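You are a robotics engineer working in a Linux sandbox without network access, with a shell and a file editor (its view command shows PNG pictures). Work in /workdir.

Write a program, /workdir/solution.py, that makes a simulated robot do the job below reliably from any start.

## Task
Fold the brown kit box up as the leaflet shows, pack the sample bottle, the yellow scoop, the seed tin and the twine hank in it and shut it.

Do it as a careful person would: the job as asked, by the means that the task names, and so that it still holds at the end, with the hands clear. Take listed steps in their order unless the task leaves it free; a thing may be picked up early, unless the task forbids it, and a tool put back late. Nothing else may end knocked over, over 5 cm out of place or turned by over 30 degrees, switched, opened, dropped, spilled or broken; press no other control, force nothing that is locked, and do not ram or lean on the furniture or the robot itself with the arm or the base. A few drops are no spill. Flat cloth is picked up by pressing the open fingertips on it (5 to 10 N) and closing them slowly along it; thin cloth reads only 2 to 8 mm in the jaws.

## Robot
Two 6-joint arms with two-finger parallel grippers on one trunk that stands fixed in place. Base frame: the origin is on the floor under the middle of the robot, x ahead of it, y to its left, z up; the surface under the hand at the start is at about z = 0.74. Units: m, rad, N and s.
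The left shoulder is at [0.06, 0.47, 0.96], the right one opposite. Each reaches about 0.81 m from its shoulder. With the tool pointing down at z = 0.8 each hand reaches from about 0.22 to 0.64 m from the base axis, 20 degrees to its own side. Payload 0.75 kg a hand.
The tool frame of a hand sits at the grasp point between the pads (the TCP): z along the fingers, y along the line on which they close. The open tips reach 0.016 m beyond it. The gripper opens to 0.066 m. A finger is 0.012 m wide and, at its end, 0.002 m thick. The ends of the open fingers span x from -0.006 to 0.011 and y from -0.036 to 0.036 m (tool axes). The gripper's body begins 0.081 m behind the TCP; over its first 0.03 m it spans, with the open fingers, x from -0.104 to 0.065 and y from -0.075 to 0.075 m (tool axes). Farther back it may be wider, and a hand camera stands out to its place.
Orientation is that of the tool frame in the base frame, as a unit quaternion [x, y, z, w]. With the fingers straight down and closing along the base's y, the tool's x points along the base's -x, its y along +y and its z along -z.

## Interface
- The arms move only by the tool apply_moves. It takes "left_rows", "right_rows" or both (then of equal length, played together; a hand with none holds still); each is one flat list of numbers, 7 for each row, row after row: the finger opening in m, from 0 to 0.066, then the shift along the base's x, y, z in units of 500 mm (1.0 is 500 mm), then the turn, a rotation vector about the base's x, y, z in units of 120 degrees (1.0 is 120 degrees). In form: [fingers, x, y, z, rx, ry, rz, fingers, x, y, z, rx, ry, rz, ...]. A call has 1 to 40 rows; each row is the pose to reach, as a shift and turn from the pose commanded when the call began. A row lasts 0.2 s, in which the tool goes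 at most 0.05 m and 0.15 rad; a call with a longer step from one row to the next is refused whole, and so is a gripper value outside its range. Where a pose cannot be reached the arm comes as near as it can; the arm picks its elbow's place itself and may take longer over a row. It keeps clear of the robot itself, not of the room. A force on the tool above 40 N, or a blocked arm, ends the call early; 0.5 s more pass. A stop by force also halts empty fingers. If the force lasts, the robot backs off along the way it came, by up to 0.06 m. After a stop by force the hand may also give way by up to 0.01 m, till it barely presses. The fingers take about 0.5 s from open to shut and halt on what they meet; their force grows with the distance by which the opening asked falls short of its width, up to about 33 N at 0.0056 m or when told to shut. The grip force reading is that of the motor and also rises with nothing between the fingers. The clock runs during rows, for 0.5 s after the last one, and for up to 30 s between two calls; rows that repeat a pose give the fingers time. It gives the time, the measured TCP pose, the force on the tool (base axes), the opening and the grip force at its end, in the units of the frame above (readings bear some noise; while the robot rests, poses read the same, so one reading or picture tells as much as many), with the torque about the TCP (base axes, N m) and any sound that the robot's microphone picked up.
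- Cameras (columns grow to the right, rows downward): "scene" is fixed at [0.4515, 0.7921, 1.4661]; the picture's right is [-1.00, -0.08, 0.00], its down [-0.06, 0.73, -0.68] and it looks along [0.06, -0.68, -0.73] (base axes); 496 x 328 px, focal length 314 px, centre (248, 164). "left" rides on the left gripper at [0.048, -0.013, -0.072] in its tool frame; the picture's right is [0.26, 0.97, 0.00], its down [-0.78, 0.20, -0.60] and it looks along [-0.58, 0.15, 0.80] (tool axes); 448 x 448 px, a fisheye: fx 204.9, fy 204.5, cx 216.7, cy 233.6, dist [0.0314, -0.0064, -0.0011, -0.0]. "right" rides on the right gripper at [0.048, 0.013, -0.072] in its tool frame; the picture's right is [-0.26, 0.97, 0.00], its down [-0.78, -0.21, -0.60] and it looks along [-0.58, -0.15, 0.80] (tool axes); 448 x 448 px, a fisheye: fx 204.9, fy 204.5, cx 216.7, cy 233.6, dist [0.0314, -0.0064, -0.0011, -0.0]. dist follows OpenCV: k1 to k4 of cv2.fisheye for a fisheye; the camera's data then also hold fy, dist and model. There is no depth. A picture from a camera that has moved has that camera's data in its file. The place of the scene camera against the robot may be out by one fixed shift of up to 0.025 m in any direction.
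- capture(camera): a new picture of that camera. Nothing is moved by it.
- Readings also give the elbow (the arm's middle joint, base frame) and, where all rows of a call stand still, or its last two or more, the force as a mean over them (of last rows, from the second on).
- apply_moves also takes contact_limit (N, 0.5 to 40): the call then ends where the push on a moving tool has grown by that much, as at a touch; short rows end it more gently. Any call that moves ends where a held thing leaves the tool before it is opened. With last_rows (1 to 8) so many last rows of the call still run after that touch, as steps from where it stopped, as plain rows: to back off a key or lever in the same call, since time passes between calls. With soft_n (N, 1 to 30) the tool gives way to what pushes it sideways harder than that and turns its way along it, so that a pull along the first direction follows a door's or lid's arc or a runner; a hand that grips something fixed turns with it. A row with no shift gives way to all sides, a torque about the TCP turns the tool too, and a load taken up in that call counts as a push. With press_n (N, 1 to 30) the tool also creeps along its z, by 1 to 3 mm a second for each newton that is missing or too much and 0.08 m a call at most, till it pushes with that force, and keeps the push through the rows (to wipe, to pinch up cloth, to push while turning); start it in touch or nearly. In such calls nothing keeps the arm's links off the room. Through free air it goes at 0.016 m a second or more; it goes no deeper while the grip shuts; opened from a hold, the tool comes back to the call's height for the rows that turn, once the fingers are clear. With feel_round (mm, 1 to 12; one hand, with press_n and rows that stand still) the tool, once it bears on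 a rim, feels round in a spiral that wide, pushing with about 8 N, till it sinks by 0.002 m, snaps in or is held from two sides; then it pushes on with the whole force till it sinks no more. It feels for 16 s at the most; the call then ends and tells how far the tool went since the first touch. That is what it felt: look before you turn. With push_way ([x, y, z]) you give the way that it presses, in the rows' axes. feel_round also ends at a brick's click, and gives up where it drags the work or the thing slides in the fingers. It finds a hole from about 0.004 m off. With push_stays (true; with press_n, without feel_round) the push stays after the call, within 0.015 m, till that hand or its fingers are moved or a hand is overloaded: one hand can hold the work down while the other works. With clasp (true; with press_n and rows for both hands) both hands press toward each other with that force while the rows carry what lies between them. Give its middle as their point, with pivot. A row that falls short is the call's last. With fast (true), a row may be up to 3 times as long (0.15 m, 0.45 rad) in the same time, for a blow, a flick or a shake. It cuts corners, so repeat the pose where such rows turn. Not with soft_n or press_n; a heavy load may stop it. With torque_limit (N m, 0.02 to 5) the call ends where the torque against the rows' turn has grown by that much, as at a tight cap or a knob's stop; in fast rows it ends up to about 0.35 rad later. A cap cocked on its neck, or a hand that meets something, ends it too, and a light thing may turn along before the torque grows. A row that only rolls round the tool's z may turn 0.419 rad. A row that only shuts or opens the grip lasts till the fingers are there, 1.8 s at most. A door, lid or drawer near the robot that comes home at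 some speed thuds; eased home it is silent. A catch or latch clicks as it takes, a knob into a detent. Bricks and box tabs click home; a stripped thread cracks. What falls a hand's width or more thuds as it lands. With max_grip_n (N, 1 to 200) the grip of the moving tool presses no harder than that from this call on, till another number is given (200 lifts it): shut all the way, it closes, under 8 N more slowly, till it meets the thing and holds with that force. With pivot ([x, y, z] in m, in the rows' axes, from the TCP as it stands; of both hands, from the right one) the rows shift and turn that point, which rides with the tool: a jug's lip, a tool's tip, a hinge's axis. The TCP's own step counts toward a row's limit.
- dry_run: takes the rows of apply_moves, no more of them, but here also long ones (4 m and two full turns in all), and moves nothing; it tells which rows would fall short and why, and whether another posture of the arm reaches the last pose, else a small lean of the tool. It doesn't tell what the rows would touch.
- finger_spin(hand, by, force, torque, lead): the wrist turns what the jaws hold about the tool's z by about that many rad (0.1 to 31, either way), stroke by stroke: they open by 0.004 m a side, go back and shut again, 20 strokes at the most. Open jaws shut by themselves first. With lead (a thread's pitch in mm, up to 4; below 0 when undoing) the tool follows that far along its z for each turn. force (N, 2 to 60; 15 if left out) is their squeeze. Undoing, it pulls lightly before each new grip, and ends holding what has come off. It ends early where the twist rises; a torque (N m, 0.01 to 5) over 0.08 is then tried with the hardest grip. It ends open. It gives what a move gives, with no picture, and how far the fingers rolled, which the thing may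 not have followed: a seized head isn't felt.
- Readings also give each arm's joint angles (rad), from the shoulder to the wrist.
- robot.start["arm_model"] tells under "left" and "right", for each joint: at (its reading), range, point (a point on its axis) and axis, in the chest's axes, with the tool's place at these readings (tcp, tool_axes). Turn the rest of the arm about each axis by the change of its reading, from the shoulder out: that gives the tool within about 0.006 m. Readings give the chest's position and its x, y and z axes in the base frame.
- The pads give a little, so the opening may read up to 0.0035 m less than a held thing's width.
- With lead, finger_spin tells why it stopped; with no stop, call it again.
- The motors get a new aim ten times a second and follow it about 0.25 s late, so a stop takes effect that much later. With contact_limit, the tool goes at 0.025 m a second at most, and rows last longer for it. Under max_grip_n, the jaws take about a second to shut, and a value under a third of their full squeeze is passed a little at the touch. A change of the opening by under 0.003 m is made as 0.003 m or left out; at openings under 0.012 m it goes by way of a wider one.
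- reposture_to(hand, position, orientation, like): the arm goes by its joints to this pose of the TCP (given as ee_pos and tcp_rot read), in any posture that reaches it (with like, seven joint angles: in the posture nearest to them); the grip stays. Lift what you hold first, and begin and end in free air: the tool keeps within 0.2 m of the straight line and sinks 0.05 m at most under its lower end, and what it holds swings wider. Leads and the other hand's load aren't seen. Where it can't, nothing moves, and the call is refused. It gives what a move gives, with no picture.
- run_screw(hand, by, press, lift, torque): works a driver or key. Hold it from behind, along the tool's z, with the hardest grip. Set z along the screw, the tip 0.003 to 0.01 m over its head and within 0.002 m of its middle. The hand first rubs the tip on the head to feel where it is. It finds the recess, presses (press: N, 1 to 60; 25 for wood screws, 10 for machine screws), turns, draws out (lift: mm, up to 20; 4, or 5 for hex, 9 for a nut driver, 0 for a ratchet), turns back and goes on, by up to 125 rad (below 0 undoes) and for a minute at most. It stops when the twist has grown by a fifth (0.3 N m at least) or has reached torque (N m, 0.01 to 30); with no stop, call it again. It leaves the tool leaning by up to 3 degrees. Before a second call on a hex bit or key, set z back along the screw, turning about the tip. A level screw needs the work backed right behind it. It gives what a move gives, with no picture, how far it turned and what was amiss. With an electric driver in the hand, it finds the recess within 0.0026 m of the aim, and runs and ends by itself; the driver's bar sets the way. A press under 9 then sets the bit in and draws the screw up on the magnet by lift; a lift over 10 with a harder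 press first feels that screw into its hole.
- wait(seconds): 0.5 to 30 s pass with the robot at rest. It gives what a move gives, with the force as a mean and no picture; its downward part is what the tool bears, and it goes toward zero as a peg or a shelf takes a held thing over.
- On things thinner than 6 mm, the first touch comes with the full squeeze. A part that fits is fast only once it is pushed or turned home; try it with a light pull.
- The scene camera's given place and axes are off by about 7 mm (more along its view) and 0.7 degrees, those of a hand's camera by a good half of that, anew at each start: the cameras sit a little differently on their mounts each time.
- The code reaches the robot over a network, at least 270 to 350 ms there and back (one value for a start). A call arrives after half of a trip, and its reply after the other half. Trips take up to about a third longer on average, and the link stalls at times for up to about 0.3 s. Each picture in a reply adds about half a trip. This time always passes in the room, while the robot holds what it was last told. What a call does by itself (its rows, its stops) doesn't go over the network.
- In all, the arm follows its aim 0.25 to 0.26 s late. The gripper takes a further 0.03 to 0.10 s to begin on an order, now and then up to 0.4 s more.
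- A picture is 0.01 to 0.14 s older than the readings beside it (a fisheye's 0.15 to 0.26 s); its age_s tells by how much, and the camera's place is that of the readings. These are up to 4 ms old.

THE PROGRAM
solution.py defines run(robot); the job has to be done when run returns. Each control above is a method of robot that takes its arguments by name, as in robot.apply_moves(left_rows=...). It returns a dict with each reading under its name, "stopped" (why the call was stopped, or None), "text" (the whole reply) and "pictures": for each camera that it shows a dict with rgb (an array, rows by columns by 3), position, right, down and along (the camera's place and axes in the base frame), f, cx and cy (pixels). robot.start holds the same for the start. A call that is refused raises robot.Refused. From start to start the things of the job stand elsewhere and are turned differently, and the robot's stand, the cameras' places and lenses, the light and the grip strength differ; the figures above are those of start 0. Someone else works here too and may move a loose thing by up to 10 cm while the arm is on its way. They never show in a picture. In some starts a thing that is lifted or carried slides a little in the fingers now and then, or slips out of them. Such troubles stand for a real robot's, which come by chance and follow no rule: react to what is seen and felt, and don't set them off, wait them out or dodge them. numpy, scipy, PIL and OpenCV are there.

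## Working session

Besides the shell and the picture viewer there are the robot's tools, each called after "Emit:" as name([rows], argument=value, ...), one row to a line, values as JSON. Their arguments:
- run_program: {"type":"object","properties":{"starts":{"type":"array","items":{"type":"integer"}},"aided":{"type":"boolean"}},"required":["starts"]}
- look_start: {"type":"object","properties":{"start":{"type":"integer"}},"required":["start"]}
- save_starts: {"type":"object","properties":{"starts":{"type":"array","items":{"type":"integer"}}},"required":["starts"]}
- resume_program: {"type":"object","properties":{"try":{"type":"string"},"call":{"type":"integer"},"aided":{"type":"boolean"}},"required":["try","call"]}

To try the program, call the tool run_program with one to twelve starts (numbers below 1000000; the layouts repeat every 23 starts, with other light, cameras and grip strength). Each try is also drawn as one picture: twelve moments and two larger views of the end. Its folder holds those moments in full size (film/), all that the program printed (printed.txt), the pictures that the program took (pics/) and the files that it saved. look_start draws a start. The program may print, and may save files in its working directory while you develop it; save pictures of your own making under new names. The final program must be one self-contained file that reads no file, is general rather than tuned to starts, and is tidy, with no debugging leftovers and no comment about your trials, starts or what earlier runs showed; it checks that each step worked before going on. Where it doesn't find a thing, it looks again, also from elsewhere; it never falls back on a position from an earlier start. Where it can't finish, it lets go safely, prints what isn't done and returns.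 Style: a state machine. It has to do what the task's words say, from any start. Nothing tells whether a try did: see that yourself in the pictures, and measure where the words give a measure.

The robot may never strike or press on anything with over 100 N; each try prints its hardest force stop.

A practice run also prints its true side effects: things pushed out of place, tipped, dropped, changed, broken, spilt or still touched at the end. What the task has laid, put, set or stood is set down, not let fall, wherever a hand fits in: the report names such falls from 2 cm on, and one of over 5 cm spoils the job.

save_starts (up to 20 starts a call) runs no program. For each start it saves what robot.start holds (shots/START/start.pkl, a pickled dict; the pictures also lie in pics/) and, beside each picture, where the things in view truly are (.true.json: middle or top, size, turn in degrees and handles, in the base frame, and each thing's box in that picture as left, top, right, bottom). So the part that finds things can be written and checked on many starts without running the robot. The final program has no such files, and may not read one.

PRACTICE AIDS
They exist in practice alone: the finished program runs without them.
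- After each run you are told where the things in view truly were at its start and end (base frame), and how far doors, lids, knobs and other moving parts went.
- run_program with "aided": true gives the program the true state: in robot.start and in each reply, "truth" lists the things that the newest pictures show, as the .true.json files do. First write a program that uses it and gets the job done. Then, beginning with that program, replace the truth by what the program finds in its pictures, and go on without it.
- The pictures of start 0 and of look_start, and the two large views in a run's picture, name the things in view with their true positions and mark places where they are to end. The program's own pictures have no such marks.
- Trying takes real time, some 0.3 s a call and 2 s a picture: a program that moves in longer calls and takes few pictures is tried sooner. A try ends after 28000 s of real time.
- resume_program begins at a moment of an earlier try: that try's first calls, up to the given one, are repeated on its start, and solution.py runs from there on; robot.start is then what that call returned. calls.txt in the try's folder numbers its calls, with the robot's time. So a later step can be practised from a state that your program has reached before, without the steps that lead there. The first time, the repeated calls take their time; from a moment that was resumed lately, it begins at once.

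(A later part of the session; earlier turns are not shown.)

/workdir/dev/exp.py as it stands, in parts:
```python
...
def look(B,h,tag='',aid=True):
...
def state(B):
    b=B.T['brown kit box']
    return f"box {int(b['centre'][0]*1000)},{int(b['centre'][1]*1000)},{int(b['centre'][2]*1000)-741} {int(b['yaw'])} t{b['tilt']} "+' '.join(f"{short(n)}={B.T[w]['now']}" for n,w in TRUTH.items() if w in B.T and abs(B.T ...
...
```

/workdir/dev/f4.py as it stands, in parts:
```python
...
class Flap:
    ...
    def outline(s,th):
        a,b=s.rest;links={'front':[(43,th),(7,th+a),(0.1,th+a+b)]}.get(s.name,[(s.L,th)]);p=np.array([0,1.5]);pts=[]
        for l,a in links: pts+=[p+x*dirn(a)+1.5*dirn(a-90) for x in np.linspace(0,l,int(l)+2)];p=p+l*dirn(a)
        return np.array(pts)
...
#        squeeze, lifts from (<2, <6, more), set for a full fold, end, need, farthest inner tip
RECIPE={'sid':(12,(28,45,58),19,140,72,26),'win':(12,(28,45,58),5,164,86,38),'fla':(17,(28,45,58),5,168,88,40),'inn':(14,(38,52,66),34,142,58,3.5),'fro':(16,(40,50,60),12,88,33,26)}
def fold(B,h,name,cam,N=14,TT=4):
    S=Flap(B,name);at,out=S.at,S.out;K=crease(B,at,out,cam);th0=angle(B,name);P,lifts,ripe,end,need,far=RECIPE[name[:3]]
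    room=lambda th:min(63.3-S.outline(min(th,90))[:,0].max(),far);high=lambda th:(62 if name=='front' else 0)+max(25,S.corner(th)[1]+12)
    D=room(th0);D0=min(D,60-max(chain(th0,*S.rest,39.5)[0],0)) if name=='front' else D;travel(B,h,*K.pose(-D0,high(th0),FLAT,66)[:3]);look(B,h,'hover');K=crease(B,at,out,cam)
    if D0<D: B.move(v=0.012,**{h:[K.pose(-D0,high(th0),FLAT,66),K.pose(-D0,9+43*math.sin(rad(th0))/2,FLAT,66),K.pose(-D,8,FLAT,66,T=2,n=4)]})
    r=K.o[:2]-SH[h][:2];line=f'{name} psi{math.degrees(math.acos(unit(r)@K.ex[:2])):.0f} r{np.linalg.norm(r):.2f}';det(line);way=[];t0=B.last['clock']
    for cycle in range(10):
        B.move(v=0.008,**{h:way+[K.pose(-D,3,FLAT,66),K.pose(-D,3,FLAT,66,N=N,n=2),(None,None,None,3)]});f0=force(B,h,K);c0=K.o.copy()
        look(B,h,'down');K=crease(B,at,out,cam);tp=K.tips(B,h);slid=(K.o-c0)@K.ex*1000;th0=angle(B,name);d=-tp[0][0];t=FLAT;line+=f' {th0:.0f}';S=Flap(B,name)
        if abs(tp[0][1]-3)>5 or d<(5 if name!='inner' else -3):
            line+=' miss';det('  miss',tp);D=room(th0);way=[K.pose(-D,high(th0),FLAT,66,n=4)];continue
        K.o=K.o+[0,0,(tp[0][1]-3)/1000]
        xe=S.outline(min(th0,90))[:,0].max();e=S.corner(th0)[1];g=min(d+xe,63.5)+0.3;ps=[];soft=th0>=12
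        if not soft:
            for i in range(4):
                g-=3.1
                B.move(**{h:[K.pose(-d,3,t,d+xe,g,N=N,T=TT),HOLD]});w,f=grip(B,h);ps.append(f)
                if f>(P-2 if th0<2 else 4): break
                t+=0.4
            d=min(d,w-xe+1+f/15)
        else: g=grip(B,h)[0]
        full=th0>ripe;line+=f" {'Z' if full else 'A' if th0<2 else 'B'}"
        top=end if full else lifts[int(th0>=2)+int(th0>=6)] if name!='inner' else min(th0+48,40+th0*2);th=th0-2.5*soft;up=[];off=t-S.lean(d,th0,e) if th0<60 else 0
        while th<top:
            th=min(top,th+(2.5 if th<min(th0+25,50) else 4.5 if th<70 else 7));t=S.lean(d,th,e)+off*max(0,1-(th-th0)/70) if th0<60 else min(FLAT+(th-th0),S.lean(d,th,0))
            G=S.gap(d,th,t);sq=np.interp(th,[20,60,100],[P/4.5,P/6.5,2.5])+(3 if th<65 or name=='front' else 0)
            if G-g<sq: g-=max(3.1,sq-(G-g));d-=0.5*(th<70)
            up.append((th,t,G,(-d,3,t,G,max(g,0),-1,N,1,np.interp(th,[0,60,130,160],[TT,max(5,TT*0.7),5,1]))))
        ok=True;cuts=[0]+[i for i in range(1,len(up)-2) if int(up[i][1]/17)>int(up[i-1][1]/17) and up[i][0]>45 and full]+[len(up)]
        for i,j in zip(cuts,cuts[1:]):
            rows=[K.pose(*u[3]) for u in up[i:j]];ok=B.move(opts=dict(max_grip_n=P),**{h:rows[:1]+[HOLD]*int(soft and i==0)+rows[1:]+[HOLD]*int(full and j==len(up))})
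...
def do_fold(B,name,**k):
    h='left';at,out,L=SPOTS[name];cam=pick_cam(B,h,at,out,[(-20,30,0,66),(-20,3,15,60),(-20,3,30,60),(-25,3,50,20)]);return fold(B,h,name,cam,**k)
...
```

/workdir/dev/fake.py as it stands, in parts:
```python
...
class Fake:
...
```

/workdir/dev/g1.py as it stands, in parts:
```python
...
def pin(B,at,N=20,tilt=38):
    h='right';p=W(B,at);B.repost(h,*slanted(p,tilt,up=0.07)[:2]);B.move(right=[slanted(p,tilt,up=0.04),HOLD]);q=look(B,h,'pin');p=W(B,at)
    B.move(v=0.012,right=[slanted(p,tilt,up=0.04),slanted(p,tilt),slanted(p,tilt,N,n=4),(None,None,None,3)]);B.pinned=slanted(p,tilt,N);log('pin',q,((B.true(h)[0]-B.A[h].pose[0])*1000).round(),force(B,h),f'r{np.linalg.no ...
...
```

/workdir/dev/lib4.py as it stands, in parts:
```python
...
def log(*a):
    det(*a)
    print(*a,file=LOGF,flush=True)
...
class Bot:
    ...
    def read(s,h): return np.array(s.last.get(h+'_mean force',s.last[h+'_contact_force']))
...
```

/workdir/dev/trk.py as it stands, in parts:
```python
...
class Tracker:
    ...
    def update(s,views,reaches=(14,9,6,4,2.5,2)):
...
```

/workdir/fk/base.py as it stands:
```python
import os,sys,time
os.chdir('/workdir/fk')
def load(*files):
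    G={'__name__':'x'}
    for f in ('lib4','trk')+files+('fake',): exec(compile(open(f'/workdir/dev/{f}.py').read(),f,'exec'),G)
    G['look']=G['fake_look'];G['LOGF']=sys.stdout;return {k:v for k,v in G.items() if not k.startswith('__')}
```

```bash
cd /workdir; cat dev/fake.py; sed -n 1,60p dev/trk.py
```

```text
# local replica of the box and the arms; exec'd after lib4.py and trk.py
import mujoco
from scipy.spatial import ConvexHull
CLEN={'front':205,'top':198,'inner':197,'back':205,'lid':193,'flap':180,'side':126.6,'fear':38.5,'bear':38.5,'wing':113}
def fake_xml(mu,mut):
    f=lambda a:' '.join(f'{x:.6g}' for x in np.ravel(a));mesh=''
    def panel(n):
        nonlocal mesh
        parent,at,o,pts=PANELS[n];at=np.array(at,float);P=np.array(pts,float)-at;pa=np.array(PANELS[parent][1],float) if parent else at
        if n[:4] in('base','fron','top','back','lid','side'):
            g=f'<geom name="{n}" type="box" size="{f(np.r_[np.ptp(P,axis=0)/2,1.5]/1000)}" pos="{f(np.r_[(P.max(0)+P.min(0))/2,0]/1000)}"/>'
        else:
            mesh+=f'<mesh name="{n}" vertex="{f([np.r_[p,z]/1000 for p in P for z in (-1.5,1.5)])}"/>';g=f'<geom name="{n}" type="mesh" mesh="{n}"/>'
        j=f'<joint name="{n}" axis="{o[1]} {-o[0]} 0" armature="6e-5" damping="0.004" solreffriction="0.004 1" solimpfriction="0.99 0.999 0.001"/>' if parent else '<freejoint name="base"/>'
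        return f'<body name="{n}" pos="{f(np.r_[at-pa,0]/1000)}">{j}{g}'+''.join(panel(c) for c in NAMES if PANELS[c][0]==n)+'</body>'
    box=panel('base');arms=act=eq=''
    for k in (1,-1):
        v=[(x,y*k,16) for x in(-.4,9.8) for y in (0,2)]+[(x,2.9*k,-39) for x in(-20,30)]+[(x,25*k,-44) for x in(-8,17)]+[(x,y*k,-70) for x in(-15,25) for y in (8,30)]
        mesh+=f'<mesh name="fin{k}" vertex="{f(np.array(v)/1000)}"/>'
    for h in SH:
        s=SG[h];ax=[(0,0,s),(0,1,0),(0,1,0),(0,0,s),(0,1,0),(0,0,s)];pos=[SH[h],(0,0,0),(.0596,0,.3),(0,0,.3),(0,0,0),(0,0,0)];a=''
        for i in range(6):
            a+=f'<body pos="{f(pos[i])}" gravcomp="1"><inertial pos="0 0 .05" mass=".3" diaginertia=".001 .001 .001"/><joint name="{h}{i}" axis="{f(ax[i])}" armature="{KJ[i]*0.002}" damping="{KJ[i]*0.1}" frictionloss="{FRIC[i]}" solimpfriction="0.99 0.999 0.001"/>'
            act+=f'<position name="{h}{i}" joint="{h}{i}" kp="{KJ[i]}"/>'
        a+=f'<body name="{h}" pos="0 0 .1997" gravcomp="1"><geom name="{h}body" type="box" size=".0845 .075 .02" pos="-.0195 0 -.101" mass=".01" contype="2" conaffinity="1"/>'
        for k in (1,-1):
            a+=f'<body gravcomp="1"><joint name="{h}f{k}" type="slide" axis="0 {k} 0" armature="1" damping="200" range="0 .033" solreflimit="0.004 1"/><geom name="{h}f{k}" type="mesh" mesh="fin{k}" mass=".05" contype="2" conaffinity="1" priority="1" friction="{mut}"/></body>'
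            act+=f'<position name="{h}f{k}" joint="{h}f{k}" kp="6600" forcerange="-33 33"/>'
        eq+=f'<joint joint1="{h}f1" joint2="{h}f-1" solref="0.004 1" solimp="0.99 0.999 0.001"/>';arms+=a+'</body>'*7
    return f'''<mujoco><compiler angle="radian"/><option timestep="0.002" integrator="implicitfast" cone="elliptic" impratio="10" iterations="30" tolerance="1e-7"/>
<default><geom density="170" friction="{mu}" solref="0.004 1" solimp="0.98 0.995 0.001"/></default><asset>{mesh}</asset>
<worldbody><geom name="table" type="plane" size="2 2 .1" pos="0 0 .74"/>{box}{arms}</worldbody><equality>{eq}</equality><actuator>{act}</actuator></mujoco>'''
class Fake:
    def __init__(s,c=(0.44,0.35),yaw=156,sets={},mu=0.6,mut=0.75,M=1.3,grip=30,hands={},seed=0,film=0,k={}):
        s.m=m=mujoco.MjModel.from_xml_string(fake_xml(mu,mut));s.d=d=mujoco.MjData(m);s.rng=np.random.default_rng(seed);s.gs=grip;s.cap=200;s.film=film;s.frames=[];s.next=0
        s.J=np.array([m.joint(n).id for n in NAMES[1:]]);s.Q=m.jnt_qposadr[s.J];s.V=m.jnt_dofadr[s.J];s.M0=np.array([CLEN[n.rstrip('LR')]*M/1000*k.get(n,1) for n in NAMES[1:]])
        s.rest=np.array([sets.get(n,sets.get(n.rstrip('LR'),0.)) for n in NAMES[1:]],float);d.qpos[s.Q]=np.radians(s.rest+[sets.get(n.rstrip('LR')+'+',0) for n in NAMES[1:]]);m.dof_frictionloss[s.V]=0.07*s.M0
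        d.qpos[:7]=[c[0],c[1],0.7415,math.cos(rad(yaw/2)),0,0,math.sin(rad(yaw/2))];s.A={};s.hard=0;s.stops=0;s.clicked=False;s.peak=s.rest.copy()
        for h in SH:
            p,R=hands.get(h,(np.array([0.38,0.25*-SG[h],0.95]),DOWN));q=ik(h,p,R);i=m.joint(h+'0');a=m.actuator(h+'0').id
            s.A[h]=dict(q=slice(i.qposadr[0],i.qposadr[0]+6),f=i.qposadr[0]+6,a=a,qc=q-sag(h,q),g=0.066);A=s.A[h];A['cmd']=fk(h,A['qc'])
            d.qpos[A['q']]=q;d.qpos[A['f']:A['f']+2]=0.033
        goal=s.rest.copy();k=IDX['front']-1
        if goal[k]:
            d.qpos[s.Q[k]]=0
            for f in np.linspace(0,1,25): s.rest=goal.copy();s.rest[k]*=f;s.run(0.02)
        s.run(0.4);s.start=s.reply()
    def creases(s):
        th=np.degrees(s.d.qpos[s.Q]);s.peak=np.maximum(s.peak,th);s.rest=np.minimum(np.maximum(s.rest,np.minimum(0.58*th-6.5,th-11.2)),np.where(th<0,np.maximum(0.58*th+6.5,th+11.2),th+13))
        span=np.where(th>s.rest,np.maximum((s.rest+6.5)/0.58-s.rest,11.2),np.maximum(((abs(s.rest)+6.5)/0.58-abs(s.rest))*np.where(s.rest<0,1,0.6),13))
        s.m.jnt_stiffness[s.J]=s.M0/np.radians(span);s.m.qpos_spring[s.Q]=np.radians(s.rest)
        if s.clicked:
            for n in('front','top','inner'): s.m.jnt_stiffness[s.J[IDX[n]-1]]=4;s.m.qpos_spring[s.Q[IDX[n]-1]]=math.pi/2
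        else:
            t=s.tab()
            if t[0]<-57.5 and t[0]>-62 and t[1]<4.5 and abs(th[IDX['front']-1]-90)<10: s.clicked=True
    def tab(s):
        b,i=s.d.body('base'),s.d.body('inner');return b.xmat.reshape(3,3)[:,1:].T@(i.xpos+i.xmat.reshape(3,3)@[0,-.042,0]-b.xpos)*1000+[0,1.5]
    def wrench(s,h):
        A=s.A[h];q=s.d.qpos[A['q']];return np.linalg.solve(jac(h,q).T,-KJ*(s.d.ctrl[A['a']:A['a']+6]-q-0.1*s.d.qvel[A['q'].start-1:A['q'].stop-1])-bias(q))
    def run(s,T,to={},watch=False):
        n=max(1,round(T/0.02));d=s.d;st={h:s.A[h]['qc']+sag(h,s.A[h]['qc']) for h in SH};en={h:to[h]+sag(h,to[h]) if h in to else st[h] for h in SH}
        for i in range(1,n+1):
            for h,A in s.A.items():
                d.ctrl[A['a']:A['a']+6]=st[h]+(en[h]-st[h])*i/n;d.ctrl[A['a']+6:A['a']+8]=A['g']/2
                F=min(s.gs,A.get('cap',200));s.m.actuator_forcerange[A['a']+6:A['a']+8]=[-F,33]
            for k in (0,1): s.creases();mujoco.mj_step(s.m,d,5)
            if s.film and d.time>=s.next: s.next=d.time+s.film;s.snap()
        for h in to: s.A[h]['qc']=to[h]
        return watch and max(np.linalg.norm(s.wrench(h)[:3]) for h in to)>40
    def angles(s): return dict(zip(NAMES[1:],np.degrees(s.d.qpos[s.Q])))
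    def reply(s,stop=None):
        d=s.d;r=dict(clock=round(d.time,1),stopped=stop,text='stopped '+stop if stop else 'clock')
        for h,A in s.A.items():
            q=d.qpos[A['q']].copy();p,R=fk(h,q);w=s.wrench(h)
            r.update({h+'_ee_pos':p,h+'_joint angles':np.insert(q,2,0),h+'_contact_force':w[:3],h+'_moment':w[3:]+np.cross(0.1997*R[:,2],w[:3]),h+'_gripper_width':round(float(d.qpos[A['f']]*2),4),h+'_grasp_force':round(float(max(0,-d.actuator_force[A['a']+6])),1)})
        R=d.body('base').xmat.reshape(3,3)
        r['truth']=[dict(name='brown kit box',centre=list(d.qpos[:3]),yaw=math.degrees(math.atan2(R[1,0],R[0,0])),tilt=round(math.degrees(math.acos(min(1,R[2,2])))))]+[dict(name=TRUTH[n],now=round(float(a),1)) for n,a in s.angles().items()]
        r['pictures']={c:None for c in('left','right','scene')};return r
    def capture(s,camera): s.run(0.2);return s.reply()
    def wait(s,seconds): s.run(seconds);return s.reply()
    def reposture_to(s,hand,position,orientation,like=None):
        R=Rot.from_quat(orientation).as_matrix();q=ik(hand,position,R);s.run(1.5,{hand:q});s.A[hand]['cmd']=(np.array(position),R);s.run(0.5);return s.reply()
    def apply_moves(s,left_rows=None,right_rows=None,max_grip_n=None,**k):
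        rows={h:np.reshape(x,(-1,7)) for h,x in (('left',left_rows),('right',right_rows)) if x is not None};base={h:s.A[h]['cmd'] for h in rows};stop=None
        for i in range(len(next(iter(rows.values())))):
            to={}
            for h,x in rows.items():
                A=s.A[h];A['cmd']=(base[h][0]+x[i,1:4]*0.5,mat(x[i,4:]*rad(120))@base[h][1]);q=ik(h,*A['cmd'],A['qc']);to[h]=A['qc'] if q is None else q
                if max_grip_n: A['cap']=max_grip_n
                dg=x[i,0]-A['g']
                if abs(dg)>=0.0015: A['g']+=np.sign(dg)*max(abs(dg),0.003)
            if s.run(0.2,to,True):
                stop=f'in row {i+1}: the force on the tool passed its limit';s.stops+=1
                for h in rows: A=s.A[h];q=s.d.qpos[A['q']].copy();A['qc']=q-sag(h,q);A['cmd']=fk(h,A['qc'])
                break
        s.run(0.5);return s.reply(stop)
    def contacts(s,least=0.8):
        out={};f=np.zeros(6)
        for i,c in enumerate(s.d.contact):
            mujoco.mj_contactForce(s.m,s.d,i,f);k='-'.join(s.m.geom(g).name.replace('left','L').replace('right','R') for g in c.geom);out[k]=out.get(k,0)+f[0]
        return ' '.join(f'{k}:{v:.0f}' for k,v in out.items() if v>least and 'table' not in k)
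    def snap(s,tag=''):
        b=s.d.body('base');s.frames.append((tag or f'{s.d.time:.1f}',s.d.geom_xpos.copy(),s.d.geom_xmat.copy(),b.xpos.copy(),b.xmat.copy()))
    def sheet(s,views,W=6,S=260,frames=None,name='v/f.png'):
        m=s.m;shapes={}
        for g in range(1,m.ngeom):
            if m.geom(g).name.endswith('body'): continue
            if m.geom_type[g]==6: V=np.array([(x,y,z) for x in(-1,1) for y in(-1,1) for z in(-1,1)])*m.geom_size[g]
            else: k=m.geom_dataid[g];V=m.mesh_vert[m.mesh_vertadr[k]:m.mesh_vertadr[k]+m.mesh_vertnum[k]].astype(float)
            shapes[g]=(V,ConvexHull(V))
        ims=[];yy,xx=np.mgrid[:S,:S]
        for tag,P,Rm,c,Rb in (frames or s.frames):
            for at,az,el,span in views:
                Rb=Rb.reshape(3,3);y=math.atan2(Rb[1,0],Rb[0,0]);o=np.r_[c[:2],.74]+Rz(y)@np.array(at)/1000;e=Rz(y+rad(az))@[math.cos(rad(el)),0,math.sin(rad(el))];r=unit(np.cross(UP,e));C=np.array([r,-np.cross(e,r),e])
                im=np.full((S,S,3),235,np.uint8);Z=np.full((S,S),-1e9);ID=np.zeros((S,S),np.int32)
                for g,(V,H) in shapes.items():
                    R=C@Rm[g].reshape(3,3);X=(V@R.T+C@(P[g]-o))*1000*S/span+[S/2,S/2,0];n=m.geom(g).name
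                    col=np.array((90,90,90) if n[:4] in('left','righ') else {'fear':(60,190,60),'bear':(60,190,60),'top':(40,40,230),'inne':(230,140,60),'wing':(200,60,200),'flap':(40,200,220)}.get(n[:4],(90,140,190)))
                    for t,eqn in zip(H.simplices,H.equations):
                        N=R@eqn[:3]
                        if N[2]<0.004: continue
                        mk=np.zeros((S,S),np.uint8);cv2.fillConvexPoly(mk,np.round(X[t,:2]*16).astype(np.int32),1,8,4);z=np.clip(X[t[0],2]-(N[0]*(xx-X[t[0],0])+N[1]*(yy-X[t[0],1]))/N[2],X[t,2].min(),X[t,2].max());ok=(mk>0)&(z>Z)
                        if el==0 and n[:4] in('side',) and az in(0,180): continue
                        Z[ok]=z[ok];im[ok]=col*(0.62+0.38*abs(N@[0.35,-0.6,0.72]));ID[ok]=g
                im[(ID!=np.roll(ID,1,0))|(ID!=np.roll(ID,1,1))]//=2;cv2.putText(im,str(tag),(2,12),0,0.45,(0,0,0),1);im[-1]=0;im[:,-1]=0;ims.append(im)
        while len(ims)%W: ims.append(ims[0]*0)
        cv2.imwrite('/workdir/'+name,np.vstack([np.hstack(ims[i:i+W]) for i in range(0,len(ims),W)]))
def fake_look(B,h,tag='',aid=True):
    B.cap(h,str(tag));T=B.trk;b=B.T['brown kit box'];T.x[:3]=b['centre'][0]*1000,b['centre'][1]*1000,740;T.x[5]=b['yaw']
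    for n,w in TRUTH.items(): T.x[6+IDX[n]]=B.T[w]['now']
    return 200,0.9
# ---------------------------------------------------------------- the box: panels in mm, drawn flat
def both(pts): return pts+[(-x,y) for x,y in pts[::-1]]
PANELS={'base':(None,(0,0),(1,0),both([(101.5,-66.5),(101.5,66.5)])),
 'front':('base',(0,-66.5),(0,-1),both([(102.5,-109.5),(102.5,-66.5)])),
 'top':('front',(0,-109.5),(0,-1),both([(98.6,-116.5),(99,-109.5)])),
 'inner':('top',(0,-116.5),(0,-1),both([(96.5,-156),(98.6,-116.5)])),
 'back':('base',(0,66.5),(0,1),both([(102.5,66.5),(102.5,109.7)])),
 'lid':('back',(0,109.7),(0,1),both([(96.6,109.7),(96.6,232.5)])),
 'flap':('lid',(0,232.5),(0,1),both([(90,232.5),(79.5,267.5)]))}
for _s,_n in ((1,'R'),(-1,'L')):
    for _name,_parent,_at,_out,_pts in (
        ('side','base',(101.5,0),(1,0),[(101.5,-63.3),(145,-63.3),(145,63.3),(101.5,63.3)]),
        ('fear','side'+_n,(123,-63.3),(0,-1),[(104.5,-117),(133,-117),(143,-98),(143,-63.3),(104.5,-63.3)]),
        ('bear','side'+_n,(123,63.3),(0,1),[(104.5,63.3),(143,63.3),(143,95),(133,112),(104.5,112)]),
        ('wing','lid',(96.6,170),(1,0),[(96.6,113),(103,116),(115,128),(130,155),(130,214),(96.6,226.5)])):
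        PANELS[_name+_n]=(_parent,(_s*_at[0],_at[1]),(_s*_out[0],_out[1]),[(_s*x,y) for x,y in _pts][::_s])
NAMES=list(PANELS);IDX={n:i for i,n in enumerate(NAMES)};UP=np.array([0,0,1.]);HALF=1.5
def panel_frames(ang):
    out={'base':(np.eye(3),np.zeros(3))}
    for n in NAMES[1:]:
        parent,at,o,_=PANELS[n];R0,t0=out[parent];at=np.array([at[0],at[1],HALF]);R=mat(np.array([o[1],-o[0],0.])*rad(ang[IDX[n]]))
        out[n]=(R0@R,t0+R0@(at-R@at))
    return np.array([out[n][0] for n in NAMES]),np.array([out[n][1] for n in NAMES])
def _outline():
    planes=[];S=[]
    for k,n in enumerate(NAMES):
        pts=np.array(PANELS[n][3],float);pl=[(0,0,1,2*HALF),(0,0,-1,0)]
        for a,b in zip(pts,np.roll(pts,-1,0)):
            l=np.linalg.norm(b-a);d=(b-a)/l;pl.append((d[1],-d[0],0,d[1]*a[0]-d[0]*a[1]))
            for t in np.linspace(0,l,max(2,round(l/4.5))*2+1)[1::2]:
                p=a+d*t
                if n=='inner' and p[1]<-155.9 and 36<abs(p[0])<76:
                    if not 42<abs(p[0])<70: continue
                    p=p+[0,-2.5]
                if 1.5<t<l-1.5: S+=[(k,*p,z,*d,0,0) for z in (0,2*HALF)]
        planes.append(np.array(pl,float))
    for s in (1,-1):
        S+=[(0,s*x,-59.35,HALF,1,0,0,1) for x in np.arange(40,72,3.5)]
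        S+=[(0,s*x,-59.35,2*HALF,0,1,0,2) for x in (37.3,74)]
    return planes,np.array(S)
PLANES,SAMPLES=_outline()
def cast(fr,o,D):
    """First panel that each ray meets: distance, panel, outward normal of the face."""
    T=np.full(len(D),np.inf);K=np.full(len(D),-1);N=np.zeros((len(D),3))
    for k,pl in enumerate(PLANES):
        n=pl[:,:3]@fr[0][k].T;den=D@n.T;den[abs(den)<1e-9]=1e-9;t=(pl[:,3]+n@(fr[1][k]-o))/den
        enter=np.where(den<0,t,-np.inf);j=enter.argmax(1);t0=enter.max(1)
        hit=(t0<np.where(den>0,t,np.inf).min(1))&(t0>0)&(t0<T);T[hit]=t0[hit];K[hit]=k;N[hit]=n[j[hit]]
    return T,K,N
def unit(v): return v/np.maximum(np.linalg.norm(v,axis=-1,keepdims=True),1e-12)
def sample(im,q,order=1,cval=0): return map_coordinates(im,[q[...,1],q[...,0]],order=order,cval=cval)
class View:
    """One picture of a hand's camera with the pose that the hand read."""
    def __init__(s,pic,p,R,mount):
        s.pic=pic;s.p=p;s.arm=np.array(pic['position'])-p+R@mount;s.C=np.array([pic['right'],pic['down'],pic['along']]).T
        im=pic['rgb'].astype(np.float32);I=im.sum(2);sm=cv2.GaussianBlur(im,(0,0),0.7)
        s.warm=np.log((sm[...,0]+25)/(sm[...,2]+25));s.lum=np.log(sm.sum(2)+60)
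        dark=I<np.clip(0.45*np.percentile(I,75),130,230)
        s.hidden=cv2.dilate(cv2.morphologyEx(dark.astype(np.uint8),cv2.MORPH_OPEN,np.ones((8,8))),np.ones((6,6)))
NA=len(NAMES);BOX=slice(0,6);ANG=slice(6,6+NA);HAND={'left':slice(6+NA,12+NA),'right':slice(12+NA,18+NA)};NX=18+NA
```

```bash
cd /workdir; python - <<'E'
import re
s=open('dev/f4.py').read()
s=s.replace("'inn':(14,(38,52,66),34,142,58,3.5)","'inn':(14,(38,52,66),34,142,58,23)")
s=s.replace("room=lambda th:min(63.3-S.outline(min(th,90))[:,0].max(),far);","room=lambda th:min(63.3-S.outline(min(th,90))[:,0].max(),far if name!='inner' or th<9 else 0.5);")
s=s.replace("d<(5 if name!='inner' else -3)","d<(5 if name!='inner' else -4)")
open('dev/f4.py','w').write(s)
E
cd fk; cat > t6.py <<'E'
from base import *
globals().update(load('exp','f4','g1','g3','g4','g5'));G=do_fold.__globals__;G['DETF']=open(f'det{sys.argv[1]}.txt','w')
R=Fake(c=(0.44,0.343),yaw=156,sets={'side':83,'side+':4,'fear':85,'bear':-20},k=dict(inner=float(sys.argv[1])));B=Bot(R);B.said={};look(B,'left');pin(B,(0,250,3),N=13);do_fold(B,'inner',TT=9,N=13);B.said={};print(state(B))
E
(python t6.py 1.2 & python t6.py 1.0; wait; python t6.py 0.8 & python t6.py 1.35; wait) | grep -v pin; cat det1.2.txt | cut -c1-170
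```

```text
inner psi69 r0.43 0 A>31 5 B>41 9 B>16! 12 B>50 14 B>59 19 B>66 24 B>73 28 B>80 33 B>87 37 Z>137 = 73 in 115s
box 438,339,1 156 t1 top=12.5 inn=60.7 bac=-1.1 siR=83.0 feR=85.0 beR=-20.0 siL=60.8 feL=85.0 beL=-14.8
inner psi69 r0.43 0 A>31 6 B>43 10 B>46! 12 B>48 12 B>55 16 B>61 19 B>65 21 B>68 23 B>71 24 B>73 = 30 in 112s
box 438,339,0 156 t0 top=25.6 inn=4.2 siR=83.0 feR=85.0 beR=-20.0 siL=81.0 feL=85.0 beL=-20.0
inner psi69 r0.43 0 A>33 8 B>50 16 B>71 31 B>91 43 Z>137 = 74 in 59s
box 438,341,1 156 t1 inn=73.5 bac=-1.2 siR=83.2 feR=85.0 beR=-20.0 siL=51.4 feL=85.0 beL=-11.2
inner psi69 r0.43 0 A>31 7 B>44 12 B>48 13 B>56 17 B>61 20 B>66 22 B>69 23 B>72 24 B>74 25 B>76 = 32 in 112s
box 438,339,0 156 t0 top=32.1 siR=83.0 feR=85.0 beR=-20.0 siL=81.0 feL=85.0 beL=-20.0
pin (200, 0.9) [-0. -0. -0.] 12:-0,-1,13 r0.65
inner psi69 r0.43
     seg 40 [ 4.   0.4 -0. ] 17:10,2,11 (53.0, 6.1)
  0.2 I[-23.7, 2.9] s0 11:0,-1,13 [6.4, 13.3] -> 40.4 31 [22, 85, 85] (53.0, 6.1) 17:10,2,11 [-19.4, 4.0] 24 
     seg 53 [ 5.1  0.5 -0.2] 19:10,-1,11 (49.3, 7.7)
  6.3 I[-23.2, 2.9] s0 11:0,-1,13 [5.9] -> 52.6 43 [34, 85, 85] (49.3, 7.7) 19:10,-1,11 [-17.0, 4.2] 28 
     seg 58 [-0.2 -2.4  6.2] 28:6,8,19 (32.0, 7.6)
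  10.4 I[-0.1, 4.0] s0 12:-0,1,14 [6.4] -> 58.4 46 [36, 85, 85] (32.0, 7.6) 28:6,8,19 [2.6, 8.0] 45 
     seg 60 [-0.8 -2.8  6.9] 30:5,7,19 (31.2, 7.6)
  11.8 I[0.6, 4.2] s0 12:0,1,14 [6.8] -> 59.8 48 [38, 85, 85] (31.2, 7.6) 30:5,7,19 [3.2, 8.8] 46 
     seg 60 [-2.  -2.7  7.3] 31:4,7,20 (31.6, 9.1)
  12.4 I[0.6, 4.3] s0 12:0,1,14 [] -> 60.4 55 [42, 85, 85] (31.6, 9.1) 31:4,7,20 [2.8, 9.0] 46 
     seg 64 [-2.6 -2.6  7. ] 30:4,9,20 (32.1, 10.7)
  16.2 I[-0.1, 4.4] s0 12:-0,0,14 [] -> 64.2 61 [45, 85, 85] (32.1, 10.7) 30:4,9,20 [1.8, 8.4] 45 
     seg 67 [-3.3 -2.6  6.8] 30:4,8,20 (32.0, 11.6)
  19.2 I[-0.3, 4.6] s0 12:-0,0,14 [] -> 67.2 65 [48, 85, 85] (32.0, 11.6) 30:4,8,20 [1.2, 8.0] 45 
     seg 69 [-3.8 -2.6  6.5] 29:3,8,20 (31.7, 12.1)
  21.4 I[-0.4, 4.8] s0 13:-0,1,14 [] -> 69.4 68 [51, 85, 85] (31.7, 12.1) 29:3,8,20 [0.6, 7.7] 45 
     seg 71 [-4.3 -2.6  6.3] 29:3,8,20 (31.5, 12.2)
  23.0 I[-0.5, 4.9] s0 13:-0,1,15 [] -> 71.0 71 [54, 85, 85] (31.5, 12.2) 29:3,8,20 [-0.0, 7.4] 45 
     seg 72 [-4.7 -2.6  6. ] 29:3,8,20 (31.1, 11.9)
  24.4 I[-0.6, 5.1] s0 13:-0,1,15 [] -> 72.4 73 [56, 85, 85] (31.1, 11.9) 29:3,8,20 [-0.5, 7.1] 45 
inner psi69 r0.43 0 A>31 6 B>43 10 B>46! 12 B>48 12 B>55 16 B>61 19 B>65 21 B>68 23 B>71 24 B>73 = 30 in 112s
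```

```bash
cd /workdir; python - <<'E'
s=open('dev/fake.py').read()
s=s.replace('''size=".0845 .075 .02" pos="-.0195 0 -.101" mass=".01" contype="2" conaffinity="1"/>\'''','''size=".03 .076 .02" pos="0 0 -.101" mass=".01" contype="2" conaffinity="1"/><geom name="{h}cambody" type="box" size=".0845 .028 .022" pos="-.0195 0 -.099" mass=".01" contype="2" conaffinity="1"/>\'''')
open('dev/fake.py','w').write(s)
E
cd fk; (python t6.py 1.2 & python t6.py 1.0; wait; python t6.py 0.8 & python t6.py 1.35; wait) | grep -v pin; cat det1.2.txt | cut -c1-170
```

```text
inner psi69 r0.43 0 A>31 5 B>41 9 B>14! 14 B>58 22 B>70 29 B>80 36 Z>137 = 72 in 81s
box 438,340,0 156 t0 top=11.8 inn=60.3 siR=83.1 feR=85.0 beR=-20.0 siL=83.1 feL=85.0 beL=-20.0
inner psi69 r0.43 0 A>31 6 B>43 10 B>46! 13 B>55 18 B>63 22 B>70 27 B>77 30 B>82 33 B>86 36 Z>137 = 72 in 114s
box 437,339,0 156 t0 top=16.4 inn=55.2 siR=83.0 feR=85.0 beR=-20.0 siL=83.0 feL=85.0 beL=-20.0
inner psi69 r0.43 0 A>33 8 B>50 16 B>69 31 B>88 43 Z>137 = 73 in 59s
box 438,341,0 156 t0 inn=72.6 siR=83.2 feR=85.0 beR=-20.0 siL=82.4 feL=85.0 beL=-20.0
inner psi69 r0.43 0 A>30 7 B>44 11 B>48 12 B>49 12 B>54 15 B>58 17 B>61 19 B>64 20 B>66 21 B>68 = 26 in 112s
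box 438,339,0 156 t0 top=25.9 siR=83.0 feR=85.0 beR=-20.0 siL=83.0 feL=85.0 beL=-20.0
pin (200, 0.9) [-1. -0. -0.] 12:-0,-1,13 r0.65
inner psi69 r0.43
     seg 40 [ 4.   0.4 -0. ] 16:9,2,11 (53.0, 6.1)
  0.2 I[-23.7, 2.9] s0 11:0,-1,13 [6.3, 13.3] -> 40.4 31 [22, 85, 85] (53.0, 6.1) 16:9,2,11 [-19.4, 4.0] 24 
     seg 53 [ 5.1  0.5 -0.2] 19:10,-1,11 (49.3, 7.7)
  6.3 I[-23.2, 2.9] s0 11:0,-1,13 [5.8] -> 52.6 43 [34, 85, 85] (49.3, 7.7) 19:10,-1,11 [-17.0, 4.2] 28 
     seg 58 [-1.  -0.8  4.4] 24:4,4,17 (34.5, 14.0)
  10.4 I[-0.1, 4.0] s0 12:-0,1,14 [6.4] -> 58.4 46 [31, 85, 85] (34.5, 14.0) 24:4,4,17 [1.7, 5.1] 46 
     seg 61 [-2.2 -0.9  4.5] 25:3,2,17 (35.0, 14.0)
  12.7 I[0.6, 4.1] s0 12:0,0,14 [] -> 60.7 55 [30, 85, 85] (35.0, 14.0) 25:3,2,17 [1.8, 4.8] 47 
     seg 66 [-2.5 -1.   4.2] 25:3,2,17 (34.8, 14.0)
  18.2 I[0.2, 4.1] s0 12:0,0,14 [] -> 66.2 63 [31, 85, 85] (34.8, 14.0) 25:3,2,17 [1.1, 4.3] 46 
     seg 70 [-2.8 -1.2  4. ] 25:3,4,17 (33.6, 14.0)
  22.1 I[-0.3, 3.9] s0 12:0,-0,14 [] -> 70.1 70 [31, 85, 85] (33.6, 14.0) 25:3,4,17 [0.7, 4.3] 46 
     seg 75 [-3.4 -1.9  4.3] 25:2,3,17 (30.9, 14.0)
  26.6 I[-0.3, 4.0] s0 12:1,-2,13 [] -> 74.6 77 [31, 85, 85] (30.9, 14.0) 25:2,3,17 [1.0, 5.0] 46 
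     seg 78 [-3.5 -1.1  3.2] 25:3,4,17 (30.3, 14.0)
  30.5 I[-0.5, 4.0] s0 12:-0,0,14 [] -> 78.5 82 [32, 85, 85] (30.3, 14.0) 25:3,4,17 [0.5, 4.4] 45 
     seg 81 [-4.  -1.4  3.1] 25:2,4,17 (28.3, 12.2)
  33.4 I[-0.5, 4.0] s0 12:0,-1,14 [] -> 81.4 86 [32, 85, 85] (28.3, 12.2) 25:2,4,17 [0.6, 4.7] 45 
     seg 56 [-2.2 -0.9  2.3] 17:5,2,16 (27.8, 13.5)
     seg 69 [-1.9 -0.3  1.2] 19:5,2,15 (26.5, 9.2)
     seg 142 [-0.9 -0.8  0.3] 13:3,-2,13 (2.8, 9.2)
  36.2 I[-0.6, 4.0] s0 12:0,-1,14 [] -> 142 137 [38, 85, 85] (2.8, 9.2) 13:3,-2,13 [-0.7, 2.0] 50 
inner psi69 r0.43 0 A>31 6 B>43 10 B>46! 13 B>55 18 B>63 22 B>70 27 B>77 30 B>82 33 B>86 36 Z>137 = 72 in 114s
```

```bash
cd /workdir; sed -i "s/far if name!='inner' or th<9 else 0.5/far if name!='inner' or th<=ripe else 0.5/" dev/f4.py
cd fk; (python t6.py 1.2 & python t6.py 1.0; wait; python t6.py 0.8 & python t6.py 1.35; wait) | grep -v pin; cat det1.35.txt | cut -c1-170
```

```text
inner psi69 r0.43 0 A>31 6 B>43 14 B>52 18 B>58 22 B>62 25 B>65 26 B>66 28 B>68 28 B>70 29 B>70 = 31 in 108s
box 436,339,0 156 t0 top=30.9 siR=83.1 feR=85.0 beR=-20.0 siL=83.1 feL=85.0 beL=-20.0
inner psi69 r0.43 0 A>31 5 B>41 11 B>50 17 B>55 19 B>59 22 B>61 24 B>64 25 B>65 26 B>66 27 B>67 = 28 in 109s
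box 436,339,0 156 t0 top=27.7 siR=83.0 feR=85.0 beR=-20.0 siL=83.0 feL=85.0 beL=-20.0
inner psi69 r0.43 0 A>33 8 B>50 17 B>61 24 B>68 27 B>69 29 B>74 33 B>79 35 Z>137 = 73 in 90s
box 437,340,0 156 t0 inn=73.2 siR=83.1 feR=85.0 beR=-20.0 siL=82.3 feL=85.0 beL=-20.0
inner psi69 r0.43 0 A>30 7 B>44 14 B>53 20 B>59 23 B>63 26 B>65 28 B>69 29 B>70 31 B>72 32 B>74 = 33 in 108s
box 437,339,0 156 t0 top=33.3 siR=83.1 feR=85.0 beR=-20.0 siL=83.1 feL=85.0 beL=-20.0
pin (200, 0.9) [-1. -0. -0.] 12:-0,-1,13 r0.65
inner psi69 r0.43
     seg 40 [ 4.   0.4 -0.1] 17:10,2,11 (53.0, 6.2)
  0.2 I[-23.7, 2.9] s0 11:0,-1,13 [6.4, 13.3] -> 40.4 30 [23, 85, 85] (53.0, 6.2) 17:10,2,11 [-19.4, 4.0] 24 
     seg 54 [ 5.1  0.5 -0.2] 19:10,-1,11 (49.2, 7.5)
  6.9 I[-23.2, 2.9] s0 11:0,-1,13 [5.8] -> 53.8 44 [36, 85, 85] (49.2, 7.5) 19:10,-1,11 [-17.1, 4.1] 28 
     seg 62 [5.3 0.4 0. ] 19:10,-1,11 (46.8, 3.2)
  14.5 I[-22.9, 2.9] s0 11:0,-1,13 [] -> 62.5 53 [46, 85, 85] (46.8, 3.2) 19:10,-1,11 [-17.1, 3.9] 29 
     seg 68 [4.8 0.3 0.1] 18:9,-1,11 (45.3, 1.0)
  19.8 I[-23.2, 2.9] s0 11:0,-1,13 [] -> 67.8 59 [52, 85, 85] (45.3, 1.0) 18:9,-1,11 [-18.1, 3.8] 28 
     seg 71 [4.  0.1 0.2] 18:9,-1,12 (44.1, 0.0)
  23.3 I[-23.2, 2.9] s0 11:0,-1,13 [] -> 71.3 63 [56, 85, 85] (44.1, 0.0) 18:9,-1,12 [-18.8, 3.7] 27 
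     seg 74 [ 4.  -0.1  0.3] 18:8,-1,12 (42.7, 0.0)
  25.8 I[-22.7, 2.9] s0 11:0,-1,13 [] -> 73.8 65 [58, 85, 85] (42.7, 0.0) 18:8,-1,12 [-18.5, 3.7] 27 
     seg 76 [ 3.3 -0.1  0.2] 18:8,-1,12 (41.3, 5.1)
  28.2 I[-23.2, 2.9] s0 11:0,-1,13 [] -> 76.2 69 [62, 85, 85] (41.3, 5.1) 18:8,-1,12 [-18.9, 3.8] 26 
     seg 77 [ 3.2 -0.1  0.2] 18:8,-1,12 (40.8, 4.7)
  29.3 I[-23.2, 2.9] s0 11:0,-1,13 [] -> 77.3 70 [63, 85, 85] (40.8, 4.7) 18:8,-1,12 [-19.0, 3.7] 26 
     seg 79 [ 2.6 -0.2  0.2] 18:8,-1,12 (39.9, 3.5)
  31.0 I[-23.2, 2.9] s0 11:0,-1,13 [] -> 79.0 72 [65, 85, 85] (39.9, 3.5) 18:8,-1,12 [-19.2, 3.7] 26 
     seg 80 [ 2.3 -0.2  0.3] 18:7,-1,12 (39.5, 3.2)
  31.8 I[-23.2, 2.9] s0 11:0,-1,13 [] -> 79.8 74 [66, 85, 85] (39.5, 3.2) 18:7,-1,12 [-19.3, 3.7] 25 
inner psi69 r0.43 0 A>30 7 B>44 14 B>53 20 B>59 23 B>63 26 B>65 28 B>69 29 B>70 31 B>72 32 B>74 = 33 in 108s
```

```bash
cd /workdir; sed -i "s/min(th0+48,40+th0\*2)/min(96,42+th0*2.8)/; s/'inn':(14,(38,52,66),34,142,58,23)/'inn':(14,(38,52,66),31,148,58,23)/" dev/f4.py
cd fk; (python t6.py 1.2 & python t6.py 1.0; wait; python t6.py 0.8 & python t6.py 1.35; wait) | grep -v pin; cat det1.35.txt | cut -c1-170
```

```text
inner psi69 r0.43 0 A>32 8 B>49! 17 B>74! 31 Z>137 = 72 in 48s
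box 438,341,0 156 t0 top=72.0 siR=83.3 feR=85.0 beR=-20.0 siL=83.3 feL=85.0 beL=-20.0
inner psi69 r0.43 0 A>33 7 B>49 16 B>72! 29 B>87 32 Z>137 = 72 in 60s
box 438,341,0 156 t0 top=71.2 siR=83.2 feR=85.0 beR=-20.0 siL=82.7 feL=85.0 beL=-20.0
inner psi69 r0.43 0 A>35 9 B>60 23 B>95 46 Z>137 = 74 in 48s
box 438,341,0 156 t0 inn=73.3 siR=83.3 feR=85.0 beR=-20.0 siL=82.4 feL=85.0 beL=-20.0
inner psi69 r0.43 0 A>32 8 B>50! 18 B>79! 29 B>87 32 Z>137 = 73 in 61s
box 438,341,0 156 t0 top=72.4 siR=83.2 feR=85.0 beR=-20.0 siL=82.7 feL=85.0 beL=-20.0
pin (200, 0.9) [-1. -0. -0.] 12:-0,-1,13 r0.65
inner psi69 r0.43
     seg 43 [ 4.1  0.3 -0.1] 19:10,-1,12 (52.9, 5.9)
  0.2 I[-23.7, 2.9] s0 11:0,-1,13 [6.4, 13.3] -> 42.56 32 [25, 85, 85] (52.9, 5.9) 19:10,-1,12 [-19.5, 4.0] 25 
     seg 65 [ 7.9  0.9 -0.2] 19:11,-2,10 (45.8, 6.8)
  8.1 I[-23.2, 2.9] s0 11:0,-1,13 [5.6] -> 64.67999999999999 50 [43, 85, 85] (45.8, 6.8) 19:11,-2,10 [-14.2, 4.3] 35 
     seg 94 [7.1 0.4 2.4] 23:9,-1,13 (41.0, 8.4)
  18.4 I[-22.5, 2.9] s0 11:0,-1,13 [] -> 93.52 79 [71, 85, 85] (41.0, 8.4) 23:9,-1,13 [-17.0, 3.3] 46 
     seg 96 [-5.7 -2.   5.7] 26:0,5,19 (30.6, 14.0)
  29.0 I[-1.2, 5.9] s0 14:-1,2,16 [] -> 96 87 [77, 85, 85] (30.6, 14.0) 26:0,5,19 [-3.8, 4.3] 50 
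     seg 52 [-11.2   0.8  -4.3] 13:1,2,12 (25.9, 1.6)
     seg 66 [-6.8 -1.  -1.3] 17:2,1,13 (25.7, 1.0)
     seg 148 [-2.8 -1.5  3.2] 15:0,2,17 (3.0, 11.3)
  32.0 I[-0.8, 6.6] s0 14:-1,1,16 [] -> 148 137 [130, 85, 85] (3.0, 11.3) 15:0,2,17 [-1.3, 2.5] 50 
inner psi69 r0.43 0 A>32 8 B>50! 18 B>79! 29 B>87 32 Z>137 = 73 in 61s
```

```bash
cd /workdir; cat runs/048_start17/out.txt | cut -c1-190 | tail -22; ls runs/048_start17 runs/048_start17/film | head -40
```

```text
box 443,339,1 155 t1 
pin (161, 0.8797814207650273) [-0. -1. -3.] 17:1,-2,19 r0.64
  ! row 11 (left hand): the force on the tool passed its limit  13
inner psi70 r0.43 0 A>38 7 B>62 22 Z>140 = 78 in 55s
front psi74 r0.42 0 A>43 14 Z>83 = 42 in 34s
roll box 444,333,1 154 t0 fro=42.2 top=73.5 inn=4.5 siR=87.9 feR=85.2 beR=-26.0 siL=83.9 feL=85.4 beL=-8.5
up H7 V2 [[-66.5, 31.9], [-0.6, 31.7]] 19:7,-2,0 g 65.9 0.3 box 444,333,2 154 t1 fro=90.7 top=68.6 bac=1.0 siR=87.4 feR=92.7 siL=84.2 feL=99.7 
  H5 V0 [[-67.0, 34.2], [-1.1, 33.9]] 18:6,-2,3 g 65.9 0.4 box 444,333,3 154 t2 bac=1.7 feR=92.6 
tilt H5 V0 [[-41.0, 84.0], [1.5, 33.6]] 16:5,4,1 g 65.9 0.2 box 446,332,5 154 t4 bac=4.1 
  H4 V-1 [[-40.3, 86.2], [1.4, 35.2]] 5:8,-7,-1 g 65.9 0.1 box 446,332,7 154 t5 fro=90.1 bac=4.3 feR=91.8 feL=98.7 
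over H4 V-1 [[-25.6, 70.1], [-0.1, 39.2]] 13:4,-0,2 g 40.0 0.8 box 446,331,13 154 t9 fro=88.8 top=68.4 lid=3.6 siR=87.6 feR=89.6 siL=85.0 feL=95.4 
90 H1 V3 [[-37.5, 44.0], [4.0, 32.0]] 19:2,-2,-0 g 43.2 0.4 box 446,332,1 154 t0 fro=89.3 top=89.0 inn=5.9 siR=89.0 feR=89.8 siL=89.1 feL=96.5 
  H-0 V0 [[-36.8, 45.5], [4.7, 33.5]] 10:-3,8,-2 g 43.2 0.3 box 446,332,1 154 t1 fro=88.3 top=89.1 feR=89.5 siL=88.9 feL=95.0 
115 H-1 V4 [[-34.0, 34.6], [3.2, 32.7]] 13:-1,1,7 g 37.3 0.5 box 446,332,0 154 t0 fro=87.3 top=98.4 inn=16.4 siR=90.3 feR=89.6 siL=90.2 feL=90.2 
  H-1 V4 [[-34.0, 34.6], [3.3, 32.7]] 10:-3,4,6 g 37.3 0.7 box 446,332,0 154 t0 top=98.5 feR=89.4 siL=90.3 feL=90.1 
140 H-0 V4 [[-26.4, 23.9], [1.4, 25.2]] 13:-1,-1,7 g 27.8 1.8 box 446,332,0 154 t0 fro=88.4 top=98.3 inn=55.9 siR=90.4 feR=89.6 feL=89.7 
  H-1 V4 [[-25.6, 20.0], [1.1, 21.4]] 9:-2,-3,2 g 26.7 4.7 box 446,332,0 154 t0 fro=88.3 top=98.0 inn=49.7 feR=89.5 feL=89.5 
160 H-0 V2 [[-19.0, 19.8], [0.7, 20.5]] 24:-2,7,12 g 19.7 17.7 box 446,332,0 154 t0 fro=88.5 top=97.6 inn=59.9 
  H-1 V3 [[-18.8, 19.7], [0.9, 20.4]] 24:-3,4,14 g 19.7 17.3 box 446,332,0 154 t0 top=97.5 inn=60.2 
180 H-1 V1 [[-18.2, 20.0], [1.0, 20.5]] 33:-8,9,20 g 19.2 31.2 box 448,331,0 153 t0 top=96.6 inn=61.4 
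  H-1 V5 [[-17.9, 19.9], [1.0, 20.4]] 36:-9,9,23 g 18.9 30.4 box 448,331,0 153 t0 top=96.0 inn=62.2 
free  9:-1,-0,-0 g 34.6 0.0 box 448,331,1 153 t0 fro=51.8 top=73.8 inn=34.3 siR=90.3 feR=87.4 siL=84.4 feL=85.4 (102, 0.96)
runs/048_start17:
calls.pkl
calls.txt
det.txt
film
film.png
log.pkl
out.txt
pics
printed.txt
solution.py
texts.pkl

runs/048_start17/film:
00_163s.png
01_183s.png
02_193s.png
03_219s.png
04_231s.png
05_263s.png
06_274s.png
07_307s.png
08_326s.png
09_365s.png
10_386s.png
11_426s.png
```

```bash
cd /workdir; python - <<'E'
import pickle,json
L=pickle.load(open('runs/048_start17/log.pkl','rb'))
for i,e in enumerate(L): print(i,e['cam'],e['tag'],end=' | ')
e=[e for e in L if e['tag'].startswith('180')][0]
print()
for t in e['truth']:
    if any(k in t['name'] for k in('inner','top','front wall')) or t['name']=='brown kit box': print(json.dumps(t))
E
cat sheet.py
```

```text
0 scene  | 1 left top | 2 right pin | 3 left hover | 4 left down | 5 left inner | 6 left up | 7 left down | 8 left inner | 9 left up | 10 left down | 11 left inner | 12 left free | 13 left hover | 14 left down | 15 left front | 16 left up | 17 left down | 18 left front | 19 left free | 20 left roll | 21 left up H7 V2 | 22 left   H5 V0 | 23 left tilt H5 V0 | 24 left   H4 V-1 | 25 left over H4 V-1 | 26 left 90 H1 V3 | 27 left   H-0 V0 | 28 left 115 H-1 V4 | 29 left   H-1 V4 | 30 left 140 H-0 V4 | 31 left   H-1 V4 | 32 left 160 H-0 V2 | 33 left   H-1 V3 | 34 left 180 H-1 V1 | 35 left   H-1 V5 | 36 left free | 
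{"name": "brown kit box", "centre": [0.448, 0.331, 0.741], "size": [0.203, 0.133, 0.003], "yaw": 153.0, "tilt": 0, "foot_top_z": [0.74, 0.743]}
{"name": "brown kit box wall top", "centre": [0.477, 0.388, 0.784], "moves": "turns", "axis": [0.89, -0.45, 0.0], "pivot": [0.478, 0.391, 0.784], "now": 96.6, "shut_open": [90.0, 0.0]}
{"name": "brown kit box inner wall", "centre": [0.471, 0.378, 0.764], "handles": [[0.469, 0.373, 0.752]], "moves": "turns", "axis": [0.89, -0.45, 0.0], "pivot": [0.475, 0.385, 0.784], "now": 61.4, "shut_open": [90.0, 0.0]}
{"name": "brown kit box front wall", "centre": [0.478, 0.391, 0.763], "moves": "turns", "axis": [0.89, -0.45, 0.0], "pivot": [0.478, 0.39, 0.741], "now": 88.5, "shut_open": [90.0, 0.0]}
import sys,glob,pickle,cv2,numpy as np,os
d=sys.argv[1] if os.path.isdir(sys.argv[1]) else sorted(glob.glob('runs/*'),key=os.path.getmtime)[-1]
L=pickle.load(open(d+'/log.pkl','rb'));sel=eval(sys.argv[2]) if len(sys.argv)>2 else range(len(L));W=int(sys.argv[3]) if len(sys.argv)>3 else 4;S=int(sys.argv[4]) if len(sys.argv)>4 else 400
ims=[]
for j in sel:
    if j>=len(L): break
    l=L[j];im=l['pic']['rgb'][...,::-1]
    im=im[::-1,::-1] if l['cam']!='scene' else im[:,84:412]
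    im=cv2.resize(im,(S,S),interpolation=cv2.INTER_AREA if S<448 else cv2.INTER_CUBIC);cv2.putText(im,f"{j} {l['tag']}",(3,15),0,0.5,(0,255,0),1);ims.append(im)
while len(ims)%W: ims.append(ims[0]*0)
cv2.imwrite('v/a.png',np.vstack([np.hstack(ims[i:i+W]) for i in range(0,len(ims),W)]));print(d,len(L))
```

```bash
cd /workdir; python - <<'E'
import pickle,cv2,numpy as np
L=pickle.load(open('runs/048_start17/log.pkl','rb'))
ims=[cv2.resize(L[j]['pic']['rgb'][...,::-1][::-1,::-1][90:390,60:400],None,fx=2.2,fy=2.2,interpolation=cv2.INTER_CUBIC) for j in (31,34)]
cv2.imwrite('v/a.png',np.hstack(ims))
E
```

```text
(no output)
```

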